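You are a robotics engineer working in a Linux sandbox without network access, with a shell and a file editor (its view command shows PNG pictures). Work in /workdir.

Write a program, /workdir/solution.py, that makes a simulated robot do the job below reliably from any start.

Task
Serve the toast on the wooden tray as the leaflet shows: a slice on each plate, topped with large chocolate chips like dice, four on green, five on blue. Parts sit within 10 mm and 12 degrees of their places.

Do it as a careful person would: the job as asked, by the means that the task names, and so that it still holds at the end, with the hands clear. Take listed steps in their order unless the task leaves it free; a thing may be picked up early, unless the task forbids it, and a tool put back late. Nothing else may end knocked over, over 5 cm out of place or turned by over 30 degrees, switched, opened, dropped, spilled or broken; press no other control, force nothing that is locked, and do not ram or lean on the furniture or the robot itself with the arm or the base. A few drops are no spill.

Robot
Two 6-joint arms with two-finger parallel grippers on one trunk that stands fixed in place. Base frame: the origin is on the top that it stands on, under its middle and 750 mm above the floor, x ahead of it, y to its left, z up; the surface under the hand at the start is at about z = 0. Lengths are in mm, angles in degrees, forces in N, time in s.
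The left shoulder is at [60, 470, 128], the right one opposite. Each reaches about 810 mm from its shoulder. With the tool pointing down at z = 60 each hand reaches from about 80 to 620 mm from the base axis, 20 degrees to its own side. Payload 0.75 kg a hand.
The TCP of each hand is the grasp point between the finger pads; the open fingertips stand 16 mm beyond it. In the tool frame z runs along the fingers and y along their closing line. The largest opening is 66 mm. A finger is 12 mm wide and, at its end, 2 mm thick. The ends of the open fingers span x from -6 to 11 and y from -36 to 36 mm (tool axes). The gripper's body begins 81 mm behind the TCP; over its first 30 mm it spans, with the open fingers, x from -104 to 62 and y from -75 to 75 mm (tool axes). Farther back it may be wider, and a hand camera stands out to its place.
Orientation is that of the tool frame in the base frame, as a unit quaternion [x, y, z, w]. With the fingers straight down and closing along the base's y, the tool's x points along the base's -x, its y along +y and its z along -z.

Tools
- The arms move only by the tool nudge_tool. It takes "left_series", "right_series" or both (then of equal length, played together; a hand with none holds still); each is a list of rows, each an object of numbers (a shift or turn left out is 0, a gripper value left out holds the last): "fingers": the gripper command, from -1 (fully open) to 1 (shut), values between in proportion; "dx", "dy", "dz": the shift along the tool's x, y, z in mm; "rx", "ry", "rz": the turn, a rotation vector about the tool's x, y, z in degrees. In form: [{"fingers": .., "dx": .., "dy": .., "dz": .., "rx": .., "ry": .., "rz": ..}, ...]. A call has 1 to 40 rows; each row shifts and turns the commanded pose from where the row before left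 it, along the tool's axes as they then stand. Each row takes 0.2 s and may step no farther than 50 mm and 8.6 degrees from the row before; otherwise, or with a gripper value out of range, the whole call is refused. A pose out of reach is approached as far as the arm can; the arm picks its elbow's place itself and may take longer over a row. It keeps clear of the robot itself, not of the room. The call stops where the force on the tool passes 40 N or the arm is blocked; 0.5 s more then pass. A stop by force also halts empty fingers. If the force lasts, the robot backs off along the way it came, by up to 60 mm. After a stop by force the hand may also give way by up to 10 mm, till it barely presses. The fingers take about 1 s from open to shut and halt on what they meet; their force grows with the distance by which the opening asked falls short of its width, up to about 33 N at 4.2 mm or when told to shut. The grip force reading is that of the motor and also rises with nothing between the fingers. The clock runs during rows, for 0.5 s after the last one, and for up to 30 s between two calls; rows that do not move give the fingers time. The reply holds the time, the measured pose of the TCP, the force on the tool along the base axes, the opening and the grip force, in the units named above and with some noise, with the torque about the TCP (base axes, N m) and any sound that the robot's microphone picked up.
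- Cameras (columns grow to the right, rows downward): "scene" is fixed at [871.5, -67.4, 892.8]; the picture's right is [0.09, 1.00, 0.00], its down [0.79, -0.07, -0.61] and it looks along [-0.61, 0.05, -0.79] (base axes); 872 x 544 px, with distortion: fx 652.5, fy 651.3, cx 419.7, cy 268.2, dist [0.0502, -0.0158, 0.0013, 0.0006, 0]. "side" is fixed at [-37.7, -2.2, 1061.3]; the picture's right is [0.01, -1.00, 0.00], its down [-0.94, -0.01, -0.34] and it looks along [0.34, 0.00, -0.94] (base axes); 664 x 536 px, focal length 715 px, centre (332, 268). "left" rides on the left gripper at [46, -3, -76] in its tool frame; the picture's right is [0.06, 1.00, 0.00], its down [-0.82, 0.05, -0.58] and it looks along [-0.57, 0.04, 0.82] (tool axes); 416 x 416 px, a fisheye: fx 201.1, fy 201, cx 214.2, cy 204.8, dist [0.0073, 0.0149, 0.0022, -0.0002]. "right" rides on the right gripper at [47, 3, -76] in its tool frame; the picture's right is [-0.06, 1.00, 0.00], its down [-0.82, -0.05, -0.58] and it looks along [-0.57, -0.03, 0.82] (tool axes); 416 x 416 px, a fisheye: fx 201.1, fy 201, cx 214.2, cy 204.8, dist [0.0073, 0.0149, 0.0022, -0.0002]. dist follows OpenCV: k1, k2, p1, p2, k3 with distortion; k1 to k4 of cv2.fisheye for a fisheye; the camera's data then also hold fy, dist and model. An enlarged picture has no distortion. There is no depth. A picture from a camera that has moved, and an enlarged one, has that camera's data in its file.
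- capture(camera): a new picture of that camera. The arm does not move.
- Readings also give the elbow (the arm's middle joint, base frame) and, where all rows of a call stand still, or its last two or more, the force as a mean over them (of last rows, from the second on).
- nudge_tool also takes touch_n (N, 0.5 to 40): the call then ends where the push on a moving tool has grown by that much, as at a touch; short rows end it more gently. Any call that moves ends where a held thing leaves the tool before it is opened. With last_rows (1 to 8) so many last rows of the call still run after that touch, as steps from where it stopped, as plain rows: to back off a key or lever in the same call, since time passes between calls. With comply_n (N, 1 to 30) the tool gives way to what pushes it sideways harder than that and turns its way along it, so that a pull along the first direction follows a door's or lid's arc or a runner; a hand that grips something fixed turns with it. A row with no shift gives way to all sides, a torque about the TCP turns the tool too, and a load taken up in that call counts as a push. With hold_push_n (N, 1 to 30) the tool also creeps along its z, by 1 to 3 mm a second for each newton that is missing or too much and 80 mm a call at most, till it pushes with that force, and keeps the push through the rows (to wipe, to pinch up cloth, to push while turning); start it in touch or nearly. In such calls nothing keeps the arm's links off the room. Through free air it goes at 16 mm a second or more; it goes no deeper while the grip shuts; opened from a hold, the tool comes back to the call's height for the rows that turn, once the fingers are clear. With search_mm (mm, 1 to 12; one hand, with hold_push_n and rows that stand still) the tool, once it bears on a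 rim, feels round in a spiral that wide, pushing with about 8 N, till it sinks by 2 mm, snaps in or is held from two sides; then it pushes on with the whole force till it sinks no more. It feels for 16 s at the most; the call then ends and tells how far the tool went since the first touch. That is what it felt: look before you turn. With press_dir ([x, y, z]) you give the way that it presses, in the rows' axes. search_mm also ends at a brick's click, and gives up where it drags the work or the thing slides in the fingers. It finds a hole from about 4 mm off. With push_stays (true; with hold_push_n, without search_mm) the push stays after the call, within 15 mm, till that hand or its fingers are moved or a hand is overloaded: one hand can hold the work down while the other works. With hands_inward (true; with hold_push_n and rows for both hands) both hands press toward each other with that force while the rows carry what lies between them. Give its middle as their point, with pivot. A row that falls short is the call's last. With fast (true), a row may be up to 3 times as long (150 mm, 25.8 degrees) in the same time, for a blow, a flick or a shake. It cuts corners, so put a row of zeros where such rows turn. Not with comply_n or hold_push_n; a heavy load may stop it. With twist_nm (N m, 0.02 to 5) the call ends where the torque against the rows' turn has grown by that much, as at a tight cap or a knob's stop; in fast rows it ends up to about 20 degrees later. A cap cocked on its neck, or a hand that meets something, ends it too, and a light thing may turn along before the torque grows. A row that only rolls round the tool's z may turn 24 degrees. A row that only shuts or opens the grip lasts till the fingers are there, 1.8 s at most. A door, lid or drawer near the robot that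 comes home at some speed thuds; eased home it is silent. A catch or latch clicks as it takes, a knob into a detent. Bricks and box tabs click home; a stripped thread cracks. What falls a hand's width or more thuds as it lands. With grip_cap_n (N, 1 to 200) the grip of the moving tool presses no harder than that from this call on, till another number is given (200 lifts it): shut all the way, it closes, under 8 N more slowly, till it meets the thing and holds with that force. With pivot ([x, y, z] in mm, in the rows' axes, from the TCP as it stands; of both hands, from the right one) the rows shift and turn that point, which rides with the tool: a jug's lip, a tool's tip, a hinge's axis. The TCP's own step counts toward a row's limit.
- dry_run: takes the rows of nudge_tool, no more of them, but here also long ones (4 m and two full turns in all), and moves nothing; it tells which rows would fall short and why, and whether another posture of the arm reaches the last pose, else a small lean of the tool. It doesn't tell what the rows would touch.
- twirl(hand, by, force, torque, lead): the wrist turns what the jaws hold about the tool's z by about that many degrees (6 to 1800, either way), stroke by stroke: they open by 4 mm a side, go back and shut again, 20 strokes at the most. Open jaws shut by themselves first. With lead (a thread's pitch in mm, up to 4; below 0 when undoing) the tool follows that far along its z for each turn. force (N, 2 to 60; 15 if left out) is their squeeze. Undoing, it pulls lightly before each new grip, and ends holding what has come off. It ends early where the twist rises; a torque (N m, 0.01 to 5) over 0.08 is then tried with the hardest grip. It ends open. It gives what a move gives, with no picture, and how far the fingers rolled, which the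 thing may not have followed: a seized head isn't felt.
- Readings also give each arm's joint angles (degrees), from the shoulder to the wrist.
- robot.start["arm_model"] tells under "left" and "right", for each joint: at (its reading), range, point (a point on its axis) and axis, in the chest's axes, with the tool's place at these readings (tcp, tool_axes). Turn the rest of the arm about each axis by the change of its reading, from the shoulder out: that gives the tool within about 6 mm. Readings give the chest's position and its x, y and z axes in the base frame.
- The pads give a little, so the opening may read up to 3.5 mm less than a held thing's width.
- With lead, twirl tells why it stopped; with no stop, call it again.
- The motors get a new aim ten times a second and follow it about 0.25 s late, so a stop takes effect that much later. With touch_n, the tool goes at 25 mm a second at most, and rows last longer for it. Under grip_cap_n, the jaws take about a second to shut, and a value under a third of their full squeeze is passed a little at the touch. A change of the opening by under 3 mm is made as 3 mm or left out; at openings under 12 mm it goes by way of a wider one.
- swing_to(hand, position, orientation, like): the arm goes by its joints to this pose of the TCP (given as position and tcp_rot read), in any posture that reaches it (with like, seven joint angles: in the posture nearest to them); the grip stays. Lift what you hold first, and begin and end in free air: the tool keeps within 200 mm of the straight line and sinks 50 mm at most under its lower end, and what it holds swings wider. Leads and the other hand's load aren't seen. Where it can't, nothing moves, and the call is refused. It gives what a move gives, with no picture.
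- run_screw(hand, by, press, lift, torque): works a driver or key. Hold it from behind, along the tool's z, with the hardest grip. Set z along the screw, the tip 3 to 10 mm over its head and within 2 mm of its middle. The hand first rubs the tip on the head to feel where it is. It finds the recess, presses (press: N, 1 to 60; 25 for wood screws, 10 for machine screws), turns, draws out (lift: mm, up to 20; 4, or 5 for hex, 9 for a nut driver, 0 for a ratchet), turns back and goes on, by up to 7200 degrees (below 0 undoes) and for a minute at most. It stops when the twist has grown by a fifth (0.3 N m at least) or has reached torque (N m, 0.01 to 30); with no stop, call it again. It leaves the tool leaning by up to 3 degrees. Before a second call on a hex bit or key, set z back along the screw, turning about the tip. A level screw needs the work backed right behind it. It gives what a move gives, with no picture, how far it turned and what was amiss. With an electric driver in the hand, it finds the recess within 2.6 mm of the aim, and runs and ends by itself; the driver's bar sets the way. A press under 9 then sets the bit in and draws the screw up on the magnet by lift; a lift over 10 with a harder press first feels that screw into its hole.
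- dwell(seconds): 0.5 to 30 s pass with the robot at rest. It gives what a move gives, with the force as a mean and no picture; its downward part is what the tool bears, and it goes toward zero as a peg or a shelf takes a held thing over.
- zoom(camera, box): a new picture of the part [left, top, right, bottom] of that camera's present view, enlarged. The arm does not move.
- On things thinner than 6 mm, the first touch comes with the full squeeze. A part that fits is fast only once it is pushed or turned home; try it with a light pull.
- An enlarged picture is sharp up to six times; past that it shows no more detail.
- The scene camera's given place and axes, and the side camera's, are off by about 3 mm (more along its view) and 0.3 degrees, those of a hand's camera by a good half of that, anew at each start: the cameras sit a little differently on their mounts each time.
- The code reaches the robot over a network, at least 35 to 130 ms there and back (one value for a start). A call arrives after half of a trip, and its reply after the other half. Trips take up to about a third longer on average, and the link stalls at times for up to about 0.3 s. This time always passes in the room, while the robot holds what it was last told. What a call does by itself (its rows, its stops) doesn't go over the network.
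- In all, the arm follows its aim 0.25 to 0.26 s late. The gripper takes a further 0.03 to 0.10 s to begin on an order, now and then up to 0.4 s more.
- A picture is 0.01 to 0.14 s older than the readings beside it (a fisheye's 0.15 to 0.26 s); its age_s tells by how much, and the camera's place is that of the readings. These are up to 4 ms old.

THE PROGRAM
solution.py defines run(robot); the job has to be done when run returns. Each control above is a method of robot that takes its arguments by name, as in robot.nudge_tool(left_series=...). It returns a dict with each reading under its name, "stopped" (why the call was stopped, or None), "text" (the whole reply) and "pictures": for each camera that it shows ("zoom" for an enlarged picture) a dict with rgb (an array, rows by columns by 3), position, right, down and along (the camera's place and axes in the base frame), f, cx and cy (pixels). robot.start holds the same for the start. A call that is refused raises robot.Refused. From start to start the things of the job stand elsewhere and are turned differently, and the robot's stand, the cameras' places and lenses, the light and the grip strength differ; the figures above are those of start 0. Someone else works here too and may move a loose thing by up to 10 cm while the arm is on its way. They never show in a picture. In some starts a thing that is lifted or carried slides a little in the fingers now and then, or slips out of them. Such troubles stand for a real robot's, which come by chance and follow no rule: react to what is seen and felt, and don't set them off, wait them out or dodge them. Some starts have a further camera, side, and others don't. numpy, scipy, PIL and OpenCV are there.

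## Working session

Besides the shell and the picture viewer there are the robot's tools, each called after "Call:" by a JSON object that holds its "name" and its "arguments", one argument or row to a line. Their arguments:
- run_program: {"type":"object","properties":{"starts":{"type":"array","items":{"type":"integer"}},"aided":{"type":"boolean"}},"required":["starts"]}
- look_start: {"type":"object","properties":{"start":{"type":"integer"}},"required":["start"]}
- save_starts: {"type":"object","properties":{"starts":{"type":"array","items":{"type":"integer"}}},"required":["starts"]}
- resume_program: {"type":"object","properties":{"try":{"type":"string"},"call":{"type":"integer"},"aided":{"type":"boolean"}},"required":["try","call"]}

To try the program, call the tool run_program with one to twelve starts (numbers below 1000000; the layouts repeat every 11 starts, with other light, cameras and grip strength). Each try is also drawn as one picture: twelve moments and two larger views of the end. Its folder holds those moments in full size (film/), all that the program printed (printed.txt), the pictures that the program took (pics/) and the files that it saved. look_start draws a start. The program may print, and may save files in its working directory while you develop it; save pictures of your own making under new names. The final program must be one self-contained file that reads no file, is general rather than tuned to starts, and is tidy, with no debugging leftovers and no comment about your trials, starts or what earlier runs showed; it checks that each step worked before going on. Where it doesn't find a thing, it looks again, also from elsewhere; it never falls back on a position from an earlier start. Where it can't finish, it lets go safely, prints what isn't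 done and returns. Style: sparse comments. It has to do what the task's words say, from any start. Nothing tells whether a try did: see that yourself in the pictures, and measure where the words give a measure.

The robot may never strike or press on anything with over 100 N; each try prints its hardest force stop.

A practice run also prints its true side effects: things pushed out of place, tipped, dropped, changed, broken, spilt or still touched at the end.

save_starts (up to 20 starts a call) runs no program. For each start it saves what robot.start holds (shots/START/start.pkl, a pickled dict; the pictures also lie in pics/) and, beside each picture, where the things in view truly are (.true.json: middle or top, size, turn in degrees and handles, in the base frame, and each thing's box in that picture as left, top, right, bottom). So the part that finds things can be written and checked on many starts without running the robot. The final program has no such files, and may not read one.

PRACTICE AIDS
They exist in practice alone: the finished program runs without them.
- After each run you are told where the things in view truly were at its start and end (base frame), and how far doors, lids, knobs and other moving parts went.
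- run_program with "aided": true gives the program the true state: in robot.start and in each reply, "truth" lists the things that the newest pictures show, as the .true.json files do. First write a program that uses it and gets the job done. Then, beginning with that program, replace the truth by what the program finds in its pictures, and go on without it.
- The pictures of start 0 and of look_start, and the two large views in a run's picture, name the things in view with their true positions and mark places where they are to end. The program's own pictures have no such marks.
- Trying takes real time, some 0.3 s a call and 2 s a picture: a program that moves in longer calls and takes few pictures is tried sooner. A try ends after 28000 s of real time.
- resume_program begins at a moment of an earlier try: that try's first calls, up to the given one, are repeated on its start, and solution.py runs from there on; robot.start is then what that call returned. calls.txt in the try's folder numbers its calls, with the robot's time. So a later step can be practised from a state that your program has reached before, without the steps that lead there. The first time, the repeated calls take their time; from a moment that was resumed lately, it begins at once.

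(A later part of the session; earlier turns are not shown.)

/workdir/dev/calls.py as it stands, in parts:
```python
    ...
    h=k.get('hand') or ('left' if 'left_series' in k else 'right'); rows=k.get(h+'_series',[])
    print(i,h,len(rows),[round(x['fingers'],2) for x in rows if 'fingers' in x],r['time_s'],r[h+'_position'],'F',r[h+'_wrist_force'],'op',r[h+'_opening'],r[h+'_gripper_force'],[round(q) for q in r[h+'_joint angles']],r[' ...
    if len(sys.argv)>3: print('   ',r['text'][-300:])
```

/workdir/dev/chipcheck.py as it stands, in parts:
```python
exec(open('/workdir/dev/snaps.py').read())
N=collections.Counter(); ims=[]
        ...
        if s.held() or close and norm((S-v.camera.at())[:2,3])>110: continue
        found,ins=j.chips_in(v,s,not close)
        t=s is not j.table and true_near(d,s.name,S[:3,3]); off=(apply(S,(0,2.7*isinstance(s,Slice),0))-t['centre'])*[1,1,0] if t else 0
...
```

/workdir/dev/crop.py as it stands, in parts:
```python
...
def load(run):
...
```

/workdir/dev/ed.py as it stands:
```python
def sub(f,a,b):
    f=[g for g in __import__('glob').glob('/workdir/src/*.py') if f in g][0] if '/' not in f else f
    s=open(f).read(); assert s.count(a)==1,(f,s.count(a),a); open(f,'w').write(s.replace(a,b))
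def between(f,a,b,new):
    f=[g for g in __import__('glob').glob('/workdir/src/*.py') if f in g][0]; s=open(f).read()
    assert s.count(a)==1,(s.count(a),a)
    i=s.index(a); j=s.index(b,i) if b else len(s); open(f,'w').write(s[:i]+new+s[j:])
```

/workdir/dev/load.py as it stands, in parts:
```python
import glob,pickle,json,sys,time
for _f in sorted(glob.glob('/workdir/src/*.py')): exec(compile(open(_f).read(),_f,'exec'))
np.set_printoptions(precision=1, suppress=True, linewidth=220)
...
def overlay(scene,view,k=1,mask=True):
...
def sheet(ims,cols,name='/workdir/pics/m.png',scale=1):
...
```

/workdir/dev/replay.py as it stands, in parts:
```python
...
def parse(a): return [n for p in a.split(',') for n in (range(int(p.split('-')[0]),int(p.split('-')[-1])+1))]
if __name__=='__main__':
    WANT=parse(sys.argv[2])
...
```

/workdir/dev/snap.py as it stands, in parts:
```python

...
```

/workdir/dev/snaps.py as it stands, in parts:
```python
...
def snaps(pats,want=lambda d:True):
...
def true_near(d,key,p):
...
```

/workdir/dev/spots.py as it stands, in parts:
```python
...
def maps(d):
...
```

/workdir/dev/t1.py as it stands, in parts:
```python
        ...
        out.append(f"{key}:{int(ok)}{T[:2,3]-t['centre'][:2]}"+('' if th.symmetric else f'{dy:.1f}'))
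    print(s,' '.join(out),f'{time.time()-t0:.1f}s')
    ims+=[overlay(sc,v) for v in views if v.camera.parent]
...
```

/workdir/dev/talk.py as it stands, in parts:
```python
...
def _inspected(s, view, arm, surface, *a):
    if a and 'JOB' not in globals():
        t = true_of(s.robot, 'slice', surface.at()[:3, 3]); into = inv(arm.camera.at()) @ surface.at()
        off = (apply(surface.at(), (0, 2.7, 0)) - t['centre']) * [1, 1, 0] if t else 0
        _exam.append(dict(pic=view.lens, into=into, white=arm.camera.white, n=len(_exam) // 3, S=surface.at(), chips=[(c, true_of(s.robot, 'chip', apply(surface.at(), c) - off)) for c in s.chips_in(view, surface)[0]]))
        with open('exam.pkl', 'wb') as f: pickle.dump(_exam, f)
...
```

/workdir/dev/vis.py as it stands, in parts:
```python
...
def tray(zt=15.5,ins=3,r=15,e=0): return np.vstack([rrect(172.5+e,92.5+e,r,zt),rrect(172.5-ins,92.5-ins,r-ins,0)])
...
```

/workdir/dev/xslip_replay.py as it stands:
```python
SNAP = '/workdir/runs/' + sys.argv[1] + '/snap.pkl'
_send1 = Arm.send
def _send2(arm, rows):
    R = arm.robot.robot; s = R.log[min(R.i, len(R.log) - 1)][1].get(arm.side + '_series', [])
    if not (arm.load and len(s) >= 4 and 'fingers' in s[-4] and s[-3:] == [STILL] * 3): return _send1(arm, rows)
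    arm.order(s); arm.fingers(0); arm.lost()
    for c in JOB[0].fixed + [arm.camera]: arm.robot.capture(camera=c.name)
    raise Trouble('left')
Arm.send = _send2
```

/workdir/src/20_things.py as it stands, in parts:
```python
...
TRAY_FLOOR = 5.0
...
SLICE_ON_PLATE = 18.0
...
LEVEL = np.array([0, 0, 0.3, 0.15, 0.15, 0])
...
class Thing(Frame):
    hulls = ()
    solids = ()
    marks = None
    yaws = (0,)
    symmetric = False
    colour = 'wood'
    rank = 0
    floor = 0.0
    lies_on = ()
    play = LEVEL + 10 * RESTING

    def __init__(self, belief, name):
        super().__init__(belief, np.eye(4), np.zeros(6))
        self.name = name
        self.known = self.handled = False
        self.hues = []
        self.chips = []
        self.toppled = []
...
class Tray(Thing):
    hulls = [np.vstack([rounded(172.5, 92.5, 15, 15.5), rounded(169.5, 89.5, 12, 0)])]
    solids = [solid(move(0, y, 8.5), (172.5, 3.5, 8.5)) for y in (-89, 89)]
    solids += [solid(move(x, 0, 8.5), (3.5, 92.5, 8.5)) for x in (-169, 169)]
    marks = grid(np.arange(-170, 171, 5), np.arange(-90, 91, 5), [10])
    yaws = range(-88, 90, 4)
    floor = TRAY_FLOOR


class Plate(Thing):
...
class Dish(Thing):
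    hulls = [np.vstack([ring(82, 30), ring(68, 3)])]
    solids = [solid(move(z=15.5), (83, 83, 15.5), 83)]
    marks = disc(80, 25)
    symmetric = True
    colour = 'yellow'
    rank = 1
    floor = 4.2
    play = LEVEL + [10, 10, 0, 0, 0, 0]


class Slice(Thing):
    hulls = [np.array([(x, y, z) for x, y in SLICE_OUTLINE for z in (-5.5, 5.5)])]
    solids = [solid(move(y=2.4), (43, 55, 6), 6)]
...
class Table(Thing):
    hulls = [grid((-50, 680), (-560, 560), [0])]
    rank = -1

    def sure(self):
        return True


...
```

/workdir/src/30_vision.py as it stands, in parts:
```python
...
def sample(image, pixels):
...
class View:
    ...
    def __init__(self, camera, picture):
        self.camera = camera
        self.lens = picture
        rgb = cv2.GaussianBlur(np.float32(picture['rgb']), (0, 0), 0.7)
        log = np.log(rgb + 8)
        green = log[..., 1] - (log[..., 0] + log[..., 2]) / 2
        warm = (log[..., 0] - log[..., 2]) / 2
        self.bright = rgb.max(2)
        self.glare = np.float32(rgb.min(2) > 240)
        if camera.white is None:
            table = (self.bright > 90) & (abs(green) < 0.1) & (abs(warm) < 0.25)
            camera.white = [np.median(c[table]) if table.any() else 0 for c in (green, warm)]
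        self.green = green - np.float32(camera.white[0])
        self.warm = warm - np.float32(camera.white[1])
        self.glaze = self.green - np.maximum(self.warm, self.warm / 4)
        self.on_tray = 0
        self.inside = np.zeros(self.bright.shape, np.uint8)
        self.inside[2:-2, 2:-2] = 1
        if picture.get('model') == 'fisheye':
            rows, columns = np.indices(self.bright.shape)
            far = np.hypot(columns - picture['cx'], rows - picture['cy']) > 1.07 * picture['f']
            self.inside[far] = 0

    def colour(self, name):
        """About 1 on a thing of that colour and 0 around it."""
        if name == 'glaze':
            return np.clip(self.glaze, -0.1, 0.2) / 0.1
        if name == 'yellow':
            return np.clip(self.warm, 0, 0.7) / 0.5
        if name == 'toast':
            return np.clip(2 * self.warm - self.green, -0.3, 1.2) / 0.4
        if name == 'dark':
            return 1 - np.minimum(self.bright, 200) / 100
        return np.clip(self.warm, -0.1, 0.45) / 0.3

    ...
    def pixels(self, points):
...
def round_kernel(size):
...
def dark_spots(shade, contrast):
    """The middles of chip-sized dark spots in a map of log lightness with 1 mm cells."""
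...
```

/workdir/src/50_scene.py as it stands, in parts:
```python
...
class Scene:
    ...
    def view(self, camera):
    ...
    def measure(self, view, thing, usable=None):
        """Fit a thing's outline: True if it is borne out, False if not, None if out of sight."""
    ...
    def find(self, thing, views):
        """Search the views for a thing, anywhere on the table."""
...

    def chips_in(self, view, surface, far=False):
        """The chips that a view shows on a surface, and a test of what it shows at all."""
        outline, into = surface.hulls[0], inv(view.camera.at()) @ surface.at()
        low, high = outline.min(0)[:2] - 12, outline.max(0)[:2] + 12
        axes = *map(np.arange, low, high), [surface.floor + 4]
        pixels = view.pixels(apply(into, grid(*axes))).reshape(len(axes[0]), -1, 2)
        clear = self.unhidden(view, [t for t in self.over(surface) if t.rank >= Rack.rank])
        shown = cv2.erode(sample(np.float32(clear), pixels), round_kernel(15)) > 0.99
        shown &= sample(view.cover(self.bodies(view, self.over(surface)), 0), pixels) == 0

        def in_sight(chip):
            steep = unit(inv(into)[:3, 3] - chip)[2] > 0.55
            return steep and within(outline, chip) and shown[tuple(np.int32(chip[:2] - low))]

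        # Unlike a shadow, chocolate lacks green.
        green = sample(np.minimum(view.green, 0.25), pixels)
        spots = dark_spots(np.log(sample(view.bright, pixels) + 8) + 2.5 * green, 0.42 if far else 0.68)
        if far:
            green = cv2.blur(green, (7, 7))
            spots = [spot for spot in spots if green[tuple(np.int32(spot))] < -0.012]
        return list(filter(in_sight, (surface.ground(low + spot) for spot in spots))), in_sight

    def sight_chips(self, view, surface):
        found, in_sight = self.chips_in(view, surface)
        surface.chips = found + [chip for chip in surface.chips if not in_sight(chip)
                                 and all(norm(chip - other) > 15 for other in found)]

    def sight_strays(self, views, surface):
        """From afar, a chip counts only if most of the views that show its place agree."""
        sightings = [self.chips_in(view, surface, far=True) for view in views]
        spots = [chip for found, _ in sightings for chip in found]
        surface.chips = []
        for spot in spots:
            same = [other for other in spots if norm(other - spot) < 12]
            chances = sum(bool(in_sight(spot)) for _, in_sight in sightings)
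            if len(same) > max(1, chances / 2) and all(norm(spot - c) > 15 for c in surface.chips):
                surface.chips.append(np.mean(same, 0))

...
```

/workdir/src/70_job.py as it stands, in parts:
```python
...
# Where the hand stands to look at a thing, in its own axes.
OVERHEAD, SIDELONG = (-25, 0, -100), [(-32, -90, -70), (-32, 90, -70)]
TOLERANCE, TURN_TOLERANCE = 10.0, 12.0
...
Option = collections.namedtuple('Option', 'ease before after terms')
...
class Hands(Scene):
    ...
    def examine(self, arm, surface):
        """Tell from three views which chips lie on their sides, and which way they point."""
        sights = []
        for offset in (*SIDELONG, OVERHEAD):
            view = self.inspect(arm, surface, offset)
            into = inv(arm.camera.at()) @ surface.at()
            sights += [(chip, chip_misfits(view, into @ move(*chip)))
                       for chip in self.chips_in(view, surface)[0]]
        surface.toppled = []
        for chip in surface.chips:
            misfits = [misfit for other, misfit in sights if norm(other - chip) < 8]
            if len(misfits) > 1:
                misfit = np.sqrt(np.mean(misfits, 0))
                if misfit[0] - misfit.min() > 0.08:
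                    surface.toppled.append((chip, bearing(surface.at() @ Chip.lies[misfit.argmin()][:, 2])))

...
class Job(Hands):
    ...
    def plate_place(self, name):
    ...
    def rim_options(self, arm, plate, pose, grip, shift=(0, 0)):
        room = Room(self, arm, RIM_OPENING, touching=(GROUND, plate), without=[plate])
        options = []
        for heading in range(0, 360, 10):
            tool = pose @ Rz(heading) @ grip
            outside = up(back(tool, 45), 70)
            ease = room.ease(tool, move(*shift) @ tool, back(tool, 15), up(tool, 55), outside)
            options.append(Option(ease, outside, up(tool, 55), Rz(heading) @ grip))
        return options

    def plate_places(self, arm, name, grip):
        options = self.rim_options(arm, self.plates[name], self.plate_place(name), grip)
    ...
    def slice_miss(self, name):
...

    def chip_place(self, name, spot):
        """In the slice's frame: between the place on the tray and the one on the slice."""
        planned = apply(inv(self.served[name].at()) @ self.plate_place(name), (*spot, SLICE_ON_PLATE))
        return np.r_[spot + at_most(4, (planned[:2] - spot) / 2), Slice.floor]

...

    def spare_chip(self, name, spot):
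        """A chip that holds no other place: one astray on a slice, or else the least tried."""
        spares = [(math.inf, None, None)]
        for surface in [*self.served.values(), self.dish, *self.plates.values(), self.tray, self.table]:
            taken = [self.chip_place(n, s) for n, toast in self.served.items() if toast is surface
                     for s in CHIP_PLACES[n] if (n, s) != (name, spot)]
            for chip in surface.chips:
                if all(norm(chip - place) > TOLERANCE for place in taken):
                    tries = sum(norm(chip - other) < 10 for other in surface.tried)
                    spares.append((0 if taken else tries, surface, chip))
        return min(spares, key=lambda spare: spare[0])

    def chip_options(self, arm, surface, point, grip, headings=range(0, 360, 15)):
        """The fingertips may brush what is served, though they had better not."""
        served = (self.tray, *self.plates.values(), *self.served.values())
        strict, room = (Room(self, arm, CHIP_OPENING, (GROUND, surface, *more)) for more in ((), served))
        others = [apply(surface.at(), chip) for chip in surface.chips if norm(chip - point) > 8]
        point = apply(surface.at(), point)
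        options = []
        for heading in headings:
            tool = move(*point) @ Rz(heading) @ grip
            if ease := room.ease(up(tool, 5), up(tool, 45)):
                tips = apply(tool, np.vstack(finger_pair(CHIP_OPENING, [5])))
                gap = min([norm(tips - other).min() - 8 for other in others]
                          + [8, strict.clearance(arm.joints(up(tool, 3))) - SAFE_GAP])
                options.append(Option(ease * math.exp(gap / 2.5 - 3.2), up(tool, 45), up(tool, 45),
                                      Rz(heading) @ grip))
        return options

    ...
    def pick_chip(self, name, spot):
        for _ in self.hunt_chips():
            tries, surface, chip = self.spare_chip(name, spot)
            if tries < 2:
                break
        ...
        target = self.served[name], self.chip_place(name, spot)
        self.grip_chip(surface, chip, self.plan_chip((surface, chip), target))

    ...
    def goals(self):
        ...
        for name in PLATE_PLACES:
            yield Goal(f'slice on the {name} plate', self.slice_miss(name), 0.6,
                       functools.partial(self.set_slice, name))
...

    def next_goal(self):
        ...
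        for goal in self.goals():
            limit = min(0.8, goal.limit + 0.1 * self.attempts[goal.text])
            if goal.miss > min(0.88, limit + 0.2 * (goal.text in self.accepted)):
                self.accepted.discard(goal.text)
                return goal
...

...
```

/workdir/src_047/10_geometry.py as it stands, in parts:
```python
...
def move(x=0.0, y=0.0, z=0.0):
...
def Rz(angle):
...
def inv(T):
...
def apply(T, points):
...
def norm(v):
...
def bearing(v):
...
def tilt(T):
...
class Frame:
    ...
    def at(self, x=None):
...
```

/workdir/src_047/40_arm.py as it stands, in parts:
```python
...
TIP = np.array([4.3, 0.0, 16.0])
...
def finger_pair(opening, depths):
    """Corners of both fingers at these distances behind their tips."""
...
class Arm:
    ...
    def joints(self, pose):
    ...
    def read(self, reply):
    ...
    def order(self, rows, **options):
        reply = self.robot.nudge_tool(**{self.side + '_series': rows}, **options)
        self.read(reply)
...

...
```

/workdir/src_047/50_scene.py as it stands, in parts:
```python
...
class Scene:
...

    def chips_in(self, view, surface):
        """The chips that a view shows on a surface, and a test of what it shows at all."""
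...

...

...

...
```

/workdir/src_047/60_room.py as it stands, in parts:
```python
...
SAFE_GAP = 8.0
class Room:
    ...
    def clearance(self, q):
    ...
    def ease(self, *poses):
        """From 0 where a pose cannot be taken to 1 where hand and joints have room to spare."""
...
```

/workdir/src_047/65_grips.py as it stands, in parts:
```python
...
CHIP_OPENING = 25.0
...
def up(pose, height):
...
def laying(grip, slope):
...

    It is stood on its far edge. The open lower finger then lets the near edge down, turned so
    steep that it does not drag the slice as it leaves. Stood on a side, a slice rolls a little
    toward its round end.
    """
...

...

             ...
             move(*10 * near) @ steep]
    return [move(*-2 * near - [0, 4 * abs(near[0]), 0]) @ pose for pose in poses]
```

View /workdir/pics/a.png

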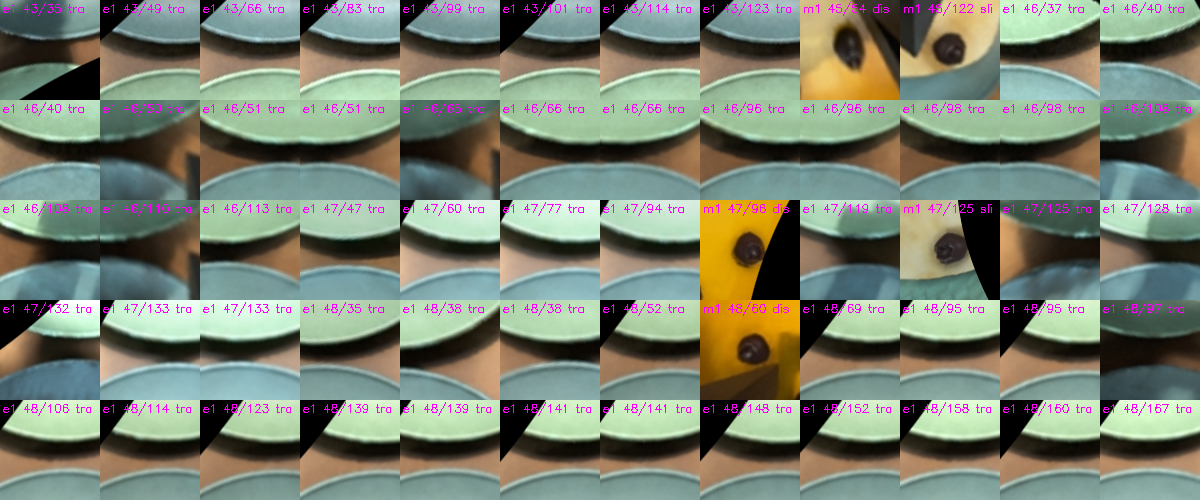

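```bash
cd /workdir && cat > /tmp/e.py <<'EOF'
exec(open('/workdir/dev/ed.py').read())
sub('50_','def chips_in(self, view, surface, far=False):','def chips_in(self, view, surface):')
sub('50_','self.chips_in(view, surface, far=True)','self.chips_in(view, surface)')
between('50_','        spots = dark_spots(np.log','        return list(filter','''        spots = dark_spots(np.log(sample(view.bright, pixels) + 8) + 2.5 * green, surface.contrast)
        if surface in (self.tray, self.table):
            green = cv2.blur(green, (7, 7))
            spots = [spot for spot in spots if green[tuple(np.int32(spot))] < -0.012]
''')
sub('20_','''    floor = 0.0
''','''    floor = 0.0
    contrast = 0.68
''')
sub('20_','''    floor = TRAY_FLOOR
''','''    floor = TRAY_FLOOR
    contrast = 0.42
''')
sub('20_','''    rank = -1
''','''    rank = -1
    contrast = 0.42
''')
sub('30_','''            return np.clip(2 * self.warm - self.green, -0.3, 1.2) / 0.4''','''            return np.clip(2 * self.warm - self.green + self.pale / 4, -0.3, 1.2) / 0.4''')
sub('30_','''        self.glare = ''','''        self.pale = np.clip((rgb[..., 0] - 215) / 40, 0, 1)
        self.glare = ''')
sub('/workdir/dev/chipcheck.py','j.chips_in(v,s,not close)','j.chips_in(v,s)')
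EOF
python3 /tmp/e.py; python3 dev/exam.py 048
```

```text
85 up [-27. -14.  -6.  -1.] rms [26. 37. 44. 54.] views Counter({3: 90})
('048_start43', 1, (201.0, -7.0, 35.0), 128) [ 59. 116. 300.]
('048_start45', 1, (244.0, -87.0, 35.0), 129) [ 34.  77. 300.]
('048_start47', 0, (205.0, -73.0, 35.0), 128) [ 44.  99. 300.]
('048_start48', 1, (373.0, 7.0, 35.0), 128) [  8.  54. 300.]
('048_start49', 1, (360.0, -45.0, 34.0), 128) [ 56. 105. 300.]
('048_start45', 1, (300.0, -48.0, 35.0), 1) [ -1.  35. 300.]
('048_start45', 3, (300.0, -48.0, 35.0), 1) [ -3.  34. 300.]
('048_start49', 1, (376.0, 7.0, 35.0), 1) [ -4.  44. 300.]
```

View /workdir/pics/m.png

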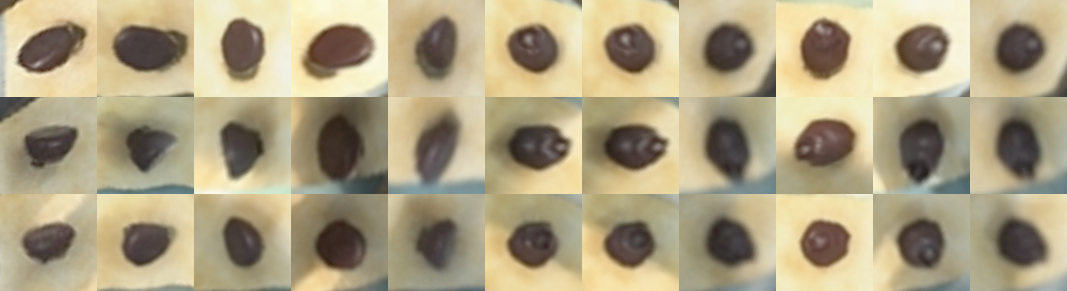

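```bash
cd /workdir && python3 - <<'EOF'
exec(open('/workdir/dev/ed.py').read())
sub('70_','OVERHEAD, SIDELONG = (-25, 0, -100), [(-32, -90, -70), (-32, 90, -70)]','OVERHEAD, SIDELONG = (-25, 0, -100), [(-36, -90, -70), (45, 0, -80), (-36, 90, -70)]')
sub('70_','Tell from three views which','Tell from several views which')
sub('70_','misfit.min() > 0.08','misfit.min() > 0.055')
sub('/workdir/dev/talk.py','len(_exam) // 3','len(_exam) // 4')
EOF
cat > dev/troubles.py <<'EOF'
"""chip grips: where the fingers went relative to the true chip"""
exec(open('/workdir/dev/snaps.py').read())
for j,v,d in snaps(sys.argv[1],lambda d:'grip_chip' in d['stack'] and d['cam'] in('left','right')):
    L=pickle.load(open(f"/workdir/runs/{d['run']}/log.pkl",'rb'))['log'][d['call']:]; s=d['cam']; seq=[]
    for n,k,r in L:
        if n!='nudge_tool' or len(seq)>3 and r[s+'_position'][2]>seq[-1][0]+20: break
        seq.append((r[s+'_position'][2],r[s+'_wrist_force'][2],r[s+'_opening']))
    if seq and 13<seq[-1][2]<18 and len(sys.argv)<3: continue
    for t in j.things:
        if t.known and t is not j.leaflet: j.measure(v,t)
    a=v.camera.parent; tip=apply(a.at(),TIP); c=true_near(d,'chip',tip-[0,0,40]); D=true_near(d,'dish',tip)
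    print(d['run'],d['n'],'lean',round(180-tilt(a.at())),'chip',c['centre'],c['tilt'],'r',D and round(norm(np.subtract(c['centre'],D['centre'])[:2])),seq[:9])
EOF
python3 dev/troubles.py 048; python3 dev/calls.py 048_start47 170-178 | cut -c1-200
```

```text
048_start43 107 lean 24 chip [563.0, -229.0, 6.0] 0 r 130 []
048_start45 91 lean 0 chip [573.0, -271.0, 9.0] 130 r 51 [(64.8, 1.0, 26.4), (64.8, -0.6, 26.4), (64.8, -0.4, 26.4), (64.8, 0.2, 26.4), (64.8, 1.1, 26.4), (64.8, 0.0, 26.4)]
048_start45 102 lean 0 chip [566.0, -296.0, 10.0] 0 r 60 [(42.5, 4.7, 26.5), (37.7, 4.1, 26.5), (35.1, 3.3, 26.5), (31.3, 14.8, 26.3), (31.3, 13.9, 26.3), (31.3, 13.5, 26.3), (31.3, 13.9, 26.3), (31.3, 13.8, 26.3), (31.1, 13.7, 26.3)]
048_start46 103 lean 12 chip [441.0, -241.0, 6.0] 0 r 144 []
048_start47 108 lean 0 chip [431.0, -307.0, 10.0] 0 r 60 [(41.0, 1.6, 24.4), (36.1, 3.2, 24.4), (33.2, 3.8, 24.4), (33.6, 1.8, 24.4), (26.1, 5.7, 24.4), (25.7, 3.6, 24.4), (25.7, 4.1, 24.4), (25.7, 3.3, 24.4), (25.7, 3.4, 24.4)]
048_start48 100 lean 0 chip [428.0, -282.0, 10.0] 0 r 46 [(67.2, 0.2, 24.6), (67.2, 0.2, 24.6), (67.2, -1.1, 24.6), (67.2, -1.1, 24.6), (67.2, -0.3, 24.6), (67.2, -0.9, 24.6)]
048_start48 108 lean 0 chip [428.0, -282.0, 10.0] 0 r 46 [(68.8, 0.2, 24.5), (68.8, -0.4, 24.5), (68.8, -1.0, 24.5), (68.8, -0.6, 24.5), (68.8, -1.8, 24.5), (68.8, 0.0, 24.5)]
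048_start48 142 lean 0 chip [369.0, -84.0, 22.0] 10 r 247 [(59.5, 0.7, 25.0), (52.7, 1.7, 25.0), (46.2, 5.8, 24.8), (45.9, 5.3, 25.0), (45.9, 5.3, 25.0), (45.9, 5.3, 25.0), (45.9, 5.2, 25.0), (45.9, 5.1, 25.0), (45.9, 5.7, 25.0)]
048_start48 161 lean 0 chip [369.0, -84.0, 22.0] 10 r 247 [(84.0, -0.4, 24.4), (84.0, 0.3, 24.4), (84.0, 1.5, 24.4), (84.0, 0.9, 24.4), (84.0, -0.6, 24.4), (84.0, -0.7, 24.4)]
048_start48 180 lean 0 chip [369.0, -84.0, 22.0] 10 r 247 [(84.2, -0.6, 24.2), (84.2, -0.4, 24.2), (84.2, -0.2, 24.2), (84.2, -0.4, 24.2), (84.2, -1.0, 24.2), (84.2, -0.4, 24.2)]
048_start49 113 lean 12 chip [428.0, -295.0, 5.0] 126 r 97 []
170 capture left
171 left 4 [] 296.6 [442.5, 216.6, 122.7] F [0.4, -0.9, 1.6] op 29.9 0.2 [33, 20, 0, 84, 1, 74, -92] 
172 left 2 [] 297.5 [443.2, 216.3, 114.2] F [-1.9, 0.7, 0.1] op 29.9 0.1 [33, 21, 0, 84, 1, 74, -93] 
173 left 2 [] 298.5 [443.3, 216.7, 117.7] F [4.6, -2.6, 0.4] op 29.9 0.2 [33, 20, 0, 84, 1, 73, -93] 
174 left 2 [0.66] 301.1 [443.9, 217.7, 118.1] F [-1.1, 0.9, -0.3] op 11.3 2.9 [33, 20, 0, 84, 1, 73, -92] stopped in row 2 (left hand): the held thing left the tool; the commanded pose is now the meas
175 left 1 [] 301.9 [443.9, 217.7, 118.1] F [-0.8, 1.1, -0.3] op 11.3 2.5 [33, 20, 0, 84, 1, 73, -92] 
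176 left 1 [] 302.6 [443.9, 217.7, 118.1] F [-1.3, 0.5, -0.8] op 11.3 2.3 [33, 20, 0, 84, 1, 73, -92] 
177 left 1 [] 303.4 [443.9, 217.7, 118.1] F [-1.1, 0.1, -1.2] op 11.3 3.3 [33, 20, 0, 84, 1, 73, -92] 
178 left 11 [] 306.1 [443.7, 217.5, 174.8] F [0.0, -0.6, -2.9] op 11.3 3.0 [33, 18, 0, 75, 1, 84, -92] 
```

```bash
cd /workdir && grep -h -E "op 1[12]\.[0-9].*slice \[" runs/03[2-6]*/diag.txt runs/04[68]*/diag.txt | sed -E 's/\[[0-9]+ p[0-9]+\]//' | awk '{print}' | cut -c1-125 | tail -42; grep -h END runs/0{29,32,35,36,48}*/printed.txt | tr '|' '\n' | sed 's/END//' | awk '{split($4,a,"/"); split($8,b,"/"); print $2,a[1],a[2],b[1],b[2]}' | python3 -c "
import sys,numpy as np
A=np.array([list(map(float,l.split())) for l in sys.stdin]); A=A[A.max(1)<15]; print(len(A)); print(np.percentile(A,[50,90,97,100],axis=0).round(1))"
```

```text
l op 11.6/1.7 -> 11.6/1.3 h-161 l54  slice [-7.9  2.4  1.6  0.9  1.2  7.5] T [-7.4  2.8] z15-31 y-173 t178
l op 11.6/1.4 -> 11.6/1.6 h0 l53  slice [ 1.9  3.7  0.4  2.1  0.  -4.4] T [2.  2.6] z16-30 y-5 t1
l op 11.5/2.0 -> 11.5/2.3 h180 l52  slice [11.2  5.1  2.1  1.7 -0.5  2.7] T [8.8 4.6] z15-31 y-177 t178
l op 11.5/1.2 -> 11.5/1.3 h-0 l45  slice [  9.8   0.1   1.6   2.3  -0.7 -14.9] T [10.  -0.1] z15-31 y-15 t2
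l op 11.4/1.5 -> 11.4/1.9 h-180 l52  slice [-0.8  0.4  2.7  0.8  0.8 -1.1] T [-1.8  0.6] z16-30 y179 t179
l op 11.8/1.6 -> 11.8/1.7 h-0 l53  slice [-3.2  1.4  2.7  1.5 -0.1  1.3] T [-2.8  1.3] z16-30 y1 t0
l op 11.7/2.3 -> 11.7/2.2 h-111 l47  slice [ 1.1  7.3  2.2  1.7  0.1 -1.2] T [0.4 7.1] z16-30 y178 t179
l op 11.6/1.9 -> 11.6/2.4 h-69 l46  slice [-1.  -9.6  1.7  0.1  1.2 -2. ] T [ -2.  -11.7] z15-31 y-2 t1
l op 11.6/1.2 -> 11.6/2.1 h-51 l52 -> 11.6/1.5 h-52 l55  slice [-1.1 -1.3  2.6  1.8  1.3  1.7] T [-1.  -2.7] z16-30 y1 t1
l op 11.5/1.7 -> 11.5/1.8 h-180 l52  slice [-4.8  2.2  1.8  1.4  1.1  0.5] T [-5.8  2.8] z16-31 y-179 t178
l op 11.7/1.3 -> 11.7/1.1 h1 l45  slice [ 8.   1.3  2.   1.4 -0.9 -7.9] T [8.5 1.5] z15-31 y-8 t2
l op 11.8/1.6 -> 11.8/2.0 h-66 l39  slice [-3.1  8.1  0.8  2.1  1.3  3.1] T [-3.7  6. ] z16-30 y3 t1
l op 11.8/2.0 -> 11.8/2.2 h-46 l46  slice [-2.8  2.8  1.1  1.1  1.4  1.6] T [-2.  2.] z16-30 y1 t1
l op 11.5/1.6 -> 11.5/1.4 h180 l53  slice [-2.2  3.4  2.3  1.   0.6  1.5] T [-2.4  2.9] z16-30 y-178 t180
l op 11.7/1.6 -> 11.7/1.1 h-156 l39  slice [-11.4   0.8   2.9   0.9   1.7   9.1] T [-12.   -0.1] z15-32 y-171 t178
l op 11.7/1.7 -> 11.7/1.5 h-114 l40  slice [-0.3  6.   1.4  0.3  1.2  0. ] T [-0.7  5. ] z16-30 y179 t179
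l op 11.7/1.4 -> 11.7/1.6 h-114 l40  slice [ 0.7  4.5  1.6  0.7  0.8 -1.5] T [2.  4.1] z16-30 y179 t179
l op 12.0/1.2 -> 12.0/1.0 h-110 l47  slice [-0.6  6.7  2.7  1.1  1.1 -0.5] T [0.6 5.2] z16-30 y-180 t179
l op 11.5/1.6 -> 11.5/2.1 h-111 l47  slice [-1.3  3.7  1.9  2.2  0.4  0.7] T [-1.3  3.2] z16-30 y-179 t179
l op 11.7/1.3 -> 11.7/1.4 h-90 l53  slice [-0.2  5.5  2.7  2.   1.1 -1. ] T [0.9 4.7] z16-31 y-1 t1
l op 11.8/1.1 -> 11.8/2.1 h-111 l47  slice [-0.9  4.1  2.1  1.2  0.1  1.5] T [-0.1  3.9] z16-30 y-179 t180
l op 11.4/1.5 -> 11.4/1.7 h-66 l39  slice [-0.2  6.7  1.2  2.7  1.4  0.8] T [0.  5.3] z16-31 y0 t1
l op 11.4/1.3 -> 11.4/1.8 h-51 l52  slice [-2.   4.1  1.5  2.   1.   1.7] T [-2.   3.3] z16-30 y1 t1
l op 11.9/1.2 -> 11.9/2.0 h-69 l46  slice [-1.7  4.6  1.5  2.4  0.9  1.4] T [-2.   3.3] z16-30 y1 t1
l op 11.6/1.6 -> 11.6/1.5 h-50 l52  slice [-3.1  5.3  2.3  1.8  1.4  3.2] T [-3.   4.3] z16-30 y2 t1
l op 11.8/2.0 l op 11.8/1.6 -> 11.8/1.8 h-66 l39  slice [-0.2  6.6  1.   2.   0.6  1.1] T [-0.5  4.4] z16-30 y1 t1
l op 11.5/1.5 -> 11.5/1.6 h180 l52  slice [ 1.7 -0.   1.9  1.4 -0.5  0.8] T [ 1.7 -0.1] z16-30 y-179 t179
l op 11.5/1.4 -> 11.5/2.1 h1 l45  slice [-3.6  1.5  2.3  1.8  0.1 -0.7] T [-3.2  1.7] z16-30 y-1 t1
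l op 11.5/1.8 -> 11.5/1.6 h-65 l39  slice [-0.5  3.8  2.4  2.1  1.4 -0.6] T [-0.2  2.4] z16-30 y-1 t0
l op 11.5/1.5 -> 11.5/1.9 h-46 l46  slice [-4.4  0.6  2.8  1.4  1.3  1.2] T [-3.8  0.7] z16-30 y1 t0
l op 11.5/2.1 -> 11.5/2.0 h-110 l47  slice [-4.1  5.8  1.9  1.6  1.   3. ] T [-4.5  4.8] z16-31 y-177 t179
l op 11.8/1.4 -> 11.8/1.5 h-90 l45  slice [-2.1  4.2  2.9  0.9 -0.3  1.6] T [-2.2  2.4] z16-30 y1 t0
l op 11.5/1.8 -> 11.5/2.2 h-115 l39  slice [-1.7  6.3  1.9  1.8  2.5  1.4] T [-1.7  5.1] z16-31 y-179 t179
l op 11.3/3.3 -> 11.3/2.7 h-90 l38  slice [ 0.9  9.7  2.3  1.4  1.2 -1.9] T [0.9 7.6] z16-31 y178 t179
l op 11.8/1.4 -> 11.8/1.1 h-114 l39  slice [0.4 3.6 1.4 0.5 1.2 0.1] T [-0.3  2.5] z16-30 y-180 t179
l op 11.5/1.2 -> 11.5/1.8 h-108 l54  slice [0.5 3.  2.8 1.3 1.2 0.7] T [1.1 1.8] z16-30 y-179 t179
l op 11.5/1.7 -> 11.5/2.2 h-91 l52  slice [-0.5  8.1  3.9  1.8  0.9 -0.3] T [0.3 6.7] z16-30 y0 t1
56
[[2.1 3.7 3.5 4.4 4.1]
 [5.6 5.4 6.3 6.4 6.2]
 [7.1 6.7 6.8 8.1 6.9]
 [7.3 7.5 7.4 9.4 8.6]]
```

```bash
cd /workdir && cat > /tmp/e.py <<'EOF'
exec(open('/workdir/dev/ed.py').read())
sub('65_','''    steep that it does not drag the slice as it leaves. Stood on a side, a slice rolls a little
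    toward its round end.''','''    steep that it does not drag the slice as it leaves. A slice comes to rest a little toward the
    hand and toward its round end.''')
sub('65_','[0, 4 * abs(near[0]), 0]','[0, 4.5, 0]')
sub('20_','''    play = LEVEL + [10, 10, 0, 0, 0, 0]
''','''    play = LEVEL + [10, 10, 0, 0, 0, 0]

    def ground(self, spot):
        return np.r_[spot, self.floor + max(0, norm(spot) - 66)]
''')
between('70_','    def chip_place(','\n    def spare_chip','''    def chip_places(self, name, spot):
        """In the slice's frame: the place on the slice, and the same as measured from the tray."""
        planned = apply(inv(self.served[name].at()) @ self.plate_place(name), (*spot, SLICE_ON_PLATE))
        return np.array([(*spot, Slice.floor), (*planned[:2], Slice.floor)])

    def chip_place(self, name, spot):
        return self.chip_places(name, spot).mean(0)

    def chip_miss(self, name, spot):
        if self.slice_miss(name) == math.inf:
            return math.inf
        misses = [norm(chip - self.chip_places(name, spot)).max() for chip in self.served[name].chips]
        return min(misses, default=math.inf) / TOLERANCE
''')
between('70_','        others = [apply(surface.at(), chip) for chip in surface.chips if','        return options\n\n    def plan_chip','''        others = [chip for chip in surface.chips if norm(chip - point) > 8]
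        options = []
        for heading in headings:
            tool = move(*apply(surface.at(), point)) @ Rz(heading) @ grip
            if ease := room.ease(up(tool, 5), up(tool, 45)):
                tips = apply(inv(surface.at()) @ tool, np.vstack(finger_pair(CHIP_OPENING, [5])))
                rise = max(surface.ground(tip[:2])[2] for tip in tips) - point[2]
                gap = min(8 - rise, strict.clearance(arm.joints(up(tool, 3))) - SAFE_GAP,
                          *(norm(tips - other).min() - 8 for other in others))
                options.append(Option(ease * math.exp(gap / 2.5 - 3.2), up(tool, 45), up(tool, 45),
                                      Rz(heading) @ grip))
''')
sub('70_','self.slice_miss(name), 0.6,','self.slice_miss(name), 0.55,')
between('70_','            limit = min(0.8, goal.limit','                self.accepted.discard','''            limit = 0.68 if goal.text in self.accepted else goal.limit
            if goal.miss > min(0.88, limit + 0.1 * max(1, self.attempts[goal.text])):
''')
EOF
python3 /tmp/e.py; cat dev/mock.py
```

```text
"""kinematic mock: perfect beliefs, no pictures"""
exec(open('/workdir/dev/load.py').read())
def _follow(a,path,opening=None,**k):
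    a.q=np.array(path[-1]); a.weight=torques(a.q); a.rows+=len(path)
    if opening is not None: a.opening=opening
    m=min(map(joint_room,path))
    if m<-5: print('   joint limit',a.side,round(m),a.q)
def _fingers(a,opening,force=None): a.opening=opening or {200:3,5:9}.get(force,14); a.squeeze=3
Arm.force=np.zeros(3); Arm.relax=lambda a:None; Arm.hold=lambda a:3; Arm.follow=_follow; Arm.fingers=_fingers; Arm.sync=lambda a:None; Arm.rows=0
Scene.look=lambda s,c:(None,{t:True for t in s.things})
LAY=[((255,17,22),(122,290),(201,-276),(373,320,-109),(482,-259),(473,85)),((281,12,83),(158,305),(148,-307),(377,327,-94),(531,-251),(473,142)),((287,28,177),(172,271),(150,-197),(400,239,-90),(497,-375),(538,-11)),((260,-45,4),(208,301),(278,-294),(426,239,-122),(478,-271),(545,60)),((273,-42,-170),(206,325),(242,-360),(424,167,-104),(457,-321),(522,0)),((269,9,-15),(179,287),(166,-261),(438,263,-106),(439,-389),(520,-14)),((274,-12,1),(163,277),(263,-298),(457,202,-94),(481,-380),(537,-28)),((286,20,174),(214,306),(147,-254),(403,265,-84),(448,-286),(527,82)),((245,0,-90),(18,178),(123,-274),(360,281,-94),(362,-290),(476,28)),((242,9,90),(222,350),(62,-269),(398,302,-85),(379,-348),(480,25)),((266,-14,21),(173,266),(243,-429),(433,266,-107),(501,-343),(535,15))]
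def world(n):
    j=Job(Shot(n)); L=LAY[n%11]
    for th,c,dy in zip((j.tray,j.plates['green'],j.plates['blue'],j.rack,j.dish,j.leaflet),L,(0,0,0,90,0,0)):
        th.put(move(*c[:2])@Rz((c+(0,))[2]+dy),np.zeros(6)); th.known=True
    for a in j.arms:
        (x,y,z),h,l=REST; a.follow([a.joints(aimed((x,y*a.sign,z),h,l))])
    return j
Arm.order=Arm.send=lambda *a,**k:None
```

```bash
cd /workdir && export OMP_NUM_THREADS=1 OPENBLAS_NUM_THREADS=1; sed -i "s#glob.glob('/workdir/src/\*.py')#glob.glob('/workdir/'+__import__('os').environ.get('SRC','src')+'/*.py')#" dev/load.py; time (printf '%s\n' 39 40 35 32 33 34 | SRC=src_047 xargs -P2 -I{} sh -c 'timeout 500 python3 dev/replay.py 046_start{} 1 dev/xslip_replay.py dev/snap.py 2>&1 | tail -1'); cat > dev/fallen.py <<'EOF'
exec(open('/workdir/dev/snaps.py').read())
def lost(d): return 'tour' in d['stack'] and any(t[0]=='slice' and t[4] and not t[3] and t[2]==12 for t in d['things'])
def groups(pats):
    views=[]
    for j,v,d in snaps(pats,lost):
        views.append(v)
        if d['cam']=='right':
            toast=[t for t in j.rack.slices if t.handled and not t.known and t.parent is None][0]
            yield j,toast,views[-2-len(j.fixed):],d; views=[]
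if __name__=='__main__':
    ims=[]; seen=collections.Counter()
    for j,toast,views,d in groups(sys.argv[1]):
        seen[d['run']]+=1; last=toast.at()
        for t in j.things:
            if t.known and t is not j.leaflet: j.measure(views[-1],t)
        t0=time.time(); ok=j.find(toast,views); T=toast.at(); L=pickle.load(open(f"/workdir/runs/{d['run']}/log.pkl",'rb'))['log']
        d['truth']=sum((r.get('truth') or [] for n,k,r in L[d['call']-len(views):d['call']]),[]); u=true_near(d,'slice',last[:3,3]*[1,1,0]-[0,0,150])
        print(d['run'],d['n'],ok,'last',last[:3,3].round(),'est',apply(T,(0,2.7,0)).round(),round(bearing(T[:,0])),round(tilt(T)),'true',u and (u['centre'],u['yaw'],u['tilt']),f'{time.time()-t0:.1f}s')
        if seen[d['run']]==1:
            toast.known=True
            for v in (views[0],views[-2]):
                im=np.pad(overlay(j,v,2,False),((100,100),(100,100),(0,0))); c=np.int32(2*v.pixels(apply(inv(v.camera.at()),[u['centre']]))[0]); ims.append(im[c[1]:c[1]+200,c[0]:c[0]+200])
    sheet(ims,6)
EOF
python3 dev/fallen.py 046
```

```text
calls 203 pics 73 time 324.6
calls 237 pics 69 time 363.6
calls 232 pics 69 time 388.9
calls 278 pics 79 time 446.5
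calls 276 pics 83 time 473.3
calls 361 pics 98 time 615.3
046_start32 47 False last [420. 198. 183.] est [367.  18.  13.] 59 6 true ([458.0, 258.0, 67.0], -107.0, 90) 0.5s
046_start32 51 False last [368.  17.  13.] est [366.  19.  13.] 58 6 true ([364.0, 41.0, 28.0], 63.0, 8) 0.5s
046_start32 55 True last [368.  18.  13.] est [366.  20.  13.] 59 6 true ([364.0, 41.0, 28.0], 63.0, 8) 0.4s
046_start33 55 False last [373. 275. 250.] est [630. 103.  10.] -7 0 true ([398.0, 312.0, 67.0], -109.0, 90) 0.4s
046_start33 59 True last [630. 100.  10.] est [626.  98.  13.] -179 3 true ([398.0, 312.0, 67.0], -109.0, 90) 0.4s
046_start34 45 False last [404. 325. 105.] est [404. 325. 107.] 85 90 true ([403.0, 322.0, 67.0], -95.0, 90) 0.3s
046_start34 49 False last [404. 325. 105.] est [404. 325. 107.] 85 90 true ([403.0, 322.0, 67.0], -95.0, 90) 0.3s
046_start34 53 True last [404. 325. 105.] est [404. 322.  68.] 85 90 true ([403.0, 322.0, 67.0], -95.0, 90) 0.1s
046_start34 65 False last [352. 330. 100.] est [352. 330. 103.] 86 90 true ([348.0, 336.0, 67.0], -94.0, 90) 0.3s
046_start34 74 True last [359. 291. 178.] est [266. 322.   4.] 87 7 true ([263.0, 321.0, 6.0], -91.0, 180) 0.4s
046_start34 78 True last [265. 321.   9.] est [264. 322.   9.] 89 2 true ([263.0, 321.0, 6.0], -91.0, 180) 0.4s
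046_start35 53 False last [420. 114. 184.] est [470. 133.  10.] -4 0 true ([492.0, 135.0, 15.0], -154.0, 13) 0.4s
046_start35 57 False last [470. 130.  10.] est [470. 133.  10.] -4 0 true ([492.0, 135.0, 15.0], -154.0, 13) 0.4s
046_start35 61 False last [470. 130.  10.] est [470. 133.  10.] -4 0 true ([492.0, 135.0, 15.0], -154.0, 13) 0.4s
046_start35 65 False last [470. 130.  10.] est [470. 133.  10.] -4 0 true ([492.0, 135.0, 15.0], -154.0, 13) 0.4s
046_start35 69 False last [470. 130.  10.] est [470. 133.  10.] -4 0 true ([492.0, 135.0, 15.0], -154.0, 13) 0.4s
046_start39 57 False last [215. -27. 123.] est [238.  45.  16.] -86 3 true ([215.0, 30.0, 29.0], -178.0, 173) 0.5s
046_start39 61 False last [236.  46.  15.] est [240.  44.  15.] -90 4 true ([215.0, 30.0, 29.0], -178.0, 173) 0.5s
046_start39 65 False last [238.  45.  14.] est [237.  45.  16.] -88 4 true ([215.0, 30.0, 29.0], -178.0, 173) 0.6s
046_start39 69 False last [230.  45.  10.] est [238.  45.  16.] -89 3 true ([215.0, 30.0, 29.0], -178.0, 173) 0.5s
046_start39 73 True last [230.  45.  10.] est [214.  32.  22.] 1 2 true ([215.0, 30.0, 29.0], -178.0, 173) 0.6s
046_start40 53 True last [310.  77. 180.] est [293. 126.  12.] 38 8 true ([282.0, 130.0, 19.0], -120.0, 164) 0.5s
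046_start40 57 False last [295. 120.  10.] est [293. 122.  10.] 38 0 true ([282.0, 130.0, 19.0], -120.0, 164) 0.5s
046_start40 61 True last [295. 120.  10.] est [289. 128.  15.] 39 9 true ([282.0, 130.0, 19.0], -120.0, 164) 0.6s
046_start40 65 True last [295. 120.  10.] est [284. 132.  15.] 42 14 true ([282.0, 130.0, 19.0], -120.0, 164) 0.5s
046_start40 69 True last [295. 120.  10.] est [282. 131.  18.] 61 14 true ([282.0, 130.0, 19.0], -120.0, 164) 0.6s
real	1m53.738s
user	3m25.417s
sys	0m0.631s
```

View /workdir/pics/m.png

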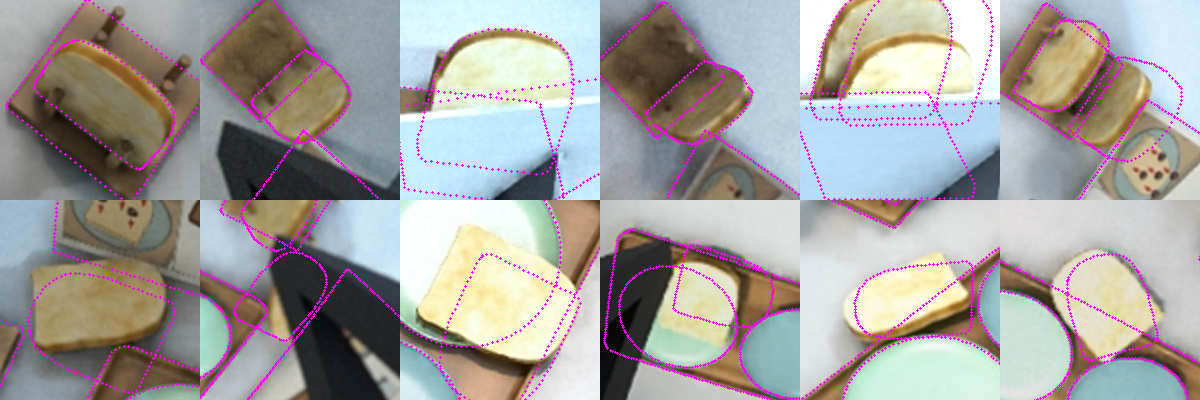

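```bash
cd /workdir && cat > /tmp/s3.py <<'EOF'
__name__='x'; exec(open('/workdir/dev/spots.py').read())
A=collections.defaultdict(list)
for d in D:
    if d['id'][3] not in('tray','slice'): continue
    b,G,W=maps(d); m=cv2.erode(d['shown'],round_kernel(15))>0
    I=np.indices(m.shape).transpose(1,2,0)
    for t in d['true']: m&=norm(I-t)>18
    if m.sum()>200: A[d['id'][0][-2:],d['id'][2],d['id'][3]].append(np.c_[b[m]/100,G[m],W[m],G[m]-.24*W[m]][::20])
for k in sorted({k[:2] for k in A}):
    print(k,*[f"{n} {np.int32(100*np.median(np.vstack(A[k+(n,)]),0))[:3]} f {np.round(100*np.percentile(np.vstack(A[k+(n,)])[:,3],[10,90]),1)}" for n in('tray','slice') if A[k+(n,)]])
EOF
python3 /tmp/s3.py
```

```text
('43', 'left') tray [166   5  33] f [-5.8  9.3] slice [254  10  16] f [4.6 9.9]
('43', 'right') tray [149   2  35] f [-8.8  3.9] slice [236   8  21] f [2.  5.7]
('43', 'scene') tray [126   2  36] f [-8.4 -5.3] slice [225   8  27] f [1.6 3.5]
('43', 'side') tray [137   2  34] f [-9.7  9.4] slice [247   8  27] f [0.6 3.1]
('45', 'left') tray [131   4  35] f [-6.   5.1] slice [241   9  20] f [2.9 6.7]
('45', 'right') tray [137   3  37] f [-9.2  6.2] slice [231   7  23] f [-0.6  3.7]
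('45', 'scene') tray [139   2  37] f [-10.    9.5] slice [228   7  26] f [0.1 2.9]
('45', 'side') tray [108   3  43] f [-9.3  9.2] slice [197   8  29] f [-0.2  2.5]
('46', 'left') tray [177   3  40] f [-8.9 -0.8] slice [253   6  20] f [-3.4  4.3]
('46', 'right') tray [140   4  26] f [-5.6  9.2] slice [234  10  14] f [4.  9.3]
('46', 'scene') tray [134   2  37] f [-8.1 -3.6] slice [222   9  23] f [1.4 4.5]
('46', 'side') tray [140   4  30] f [-7.1 14. ] slice [249   8  19] f [1.5 6.1]
('47', 'left') tray [170   4  39] f [-7.2  4.4] slice [244   5  16] f [-2.2  3. ]
('47', 'right') tray [162   3  29] f [-6.6  4.2] slice [236   7  14] f [-0.3  5.8]
('47', 'scene') tray [165   4  37] f [-6.2 -1.9] slice [246   6  13] f [0.8 5.7]
('47', 'side') tray [167   5  36] f [-6.   7.7] slice [235   5  12] f [-0.9  4.3]
('48', 'left') tray [198   5  38] f [-5.8  3.6] slice [241   3   6] f [-1.2  5.3]
('48', 'right') tray [168   3  33] f [-7.2 -0.1] slice [241   8  15] f [-1.   6.8]
('48', 'scene') tray [185   3  35] f [-6.1 -2.8] slice [255   8   9] f [1.2 9.4]
('48', 'side') tray [191   5  32] f [-5.7  9.7] slice [254   0   4] f [-2.9  4.5]
('49', 'left') tray [121   2  36] f [-9.1  2.2] slice [224   8  27] f [0.2 3.8]
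('49', 'right') tray [100   3  26] f [-6.7  9.7] slice [191   8  20] f [2.8 5.7]
('49', 'scene') tray [110   3  36] f [-7.2  3.4] slice [216   7  25] f [1.1 2.9]
('49', 'side') tray [107   3  29] f [-7.2 14.5] slice [210   7  23] f [0.6 3.7]
```

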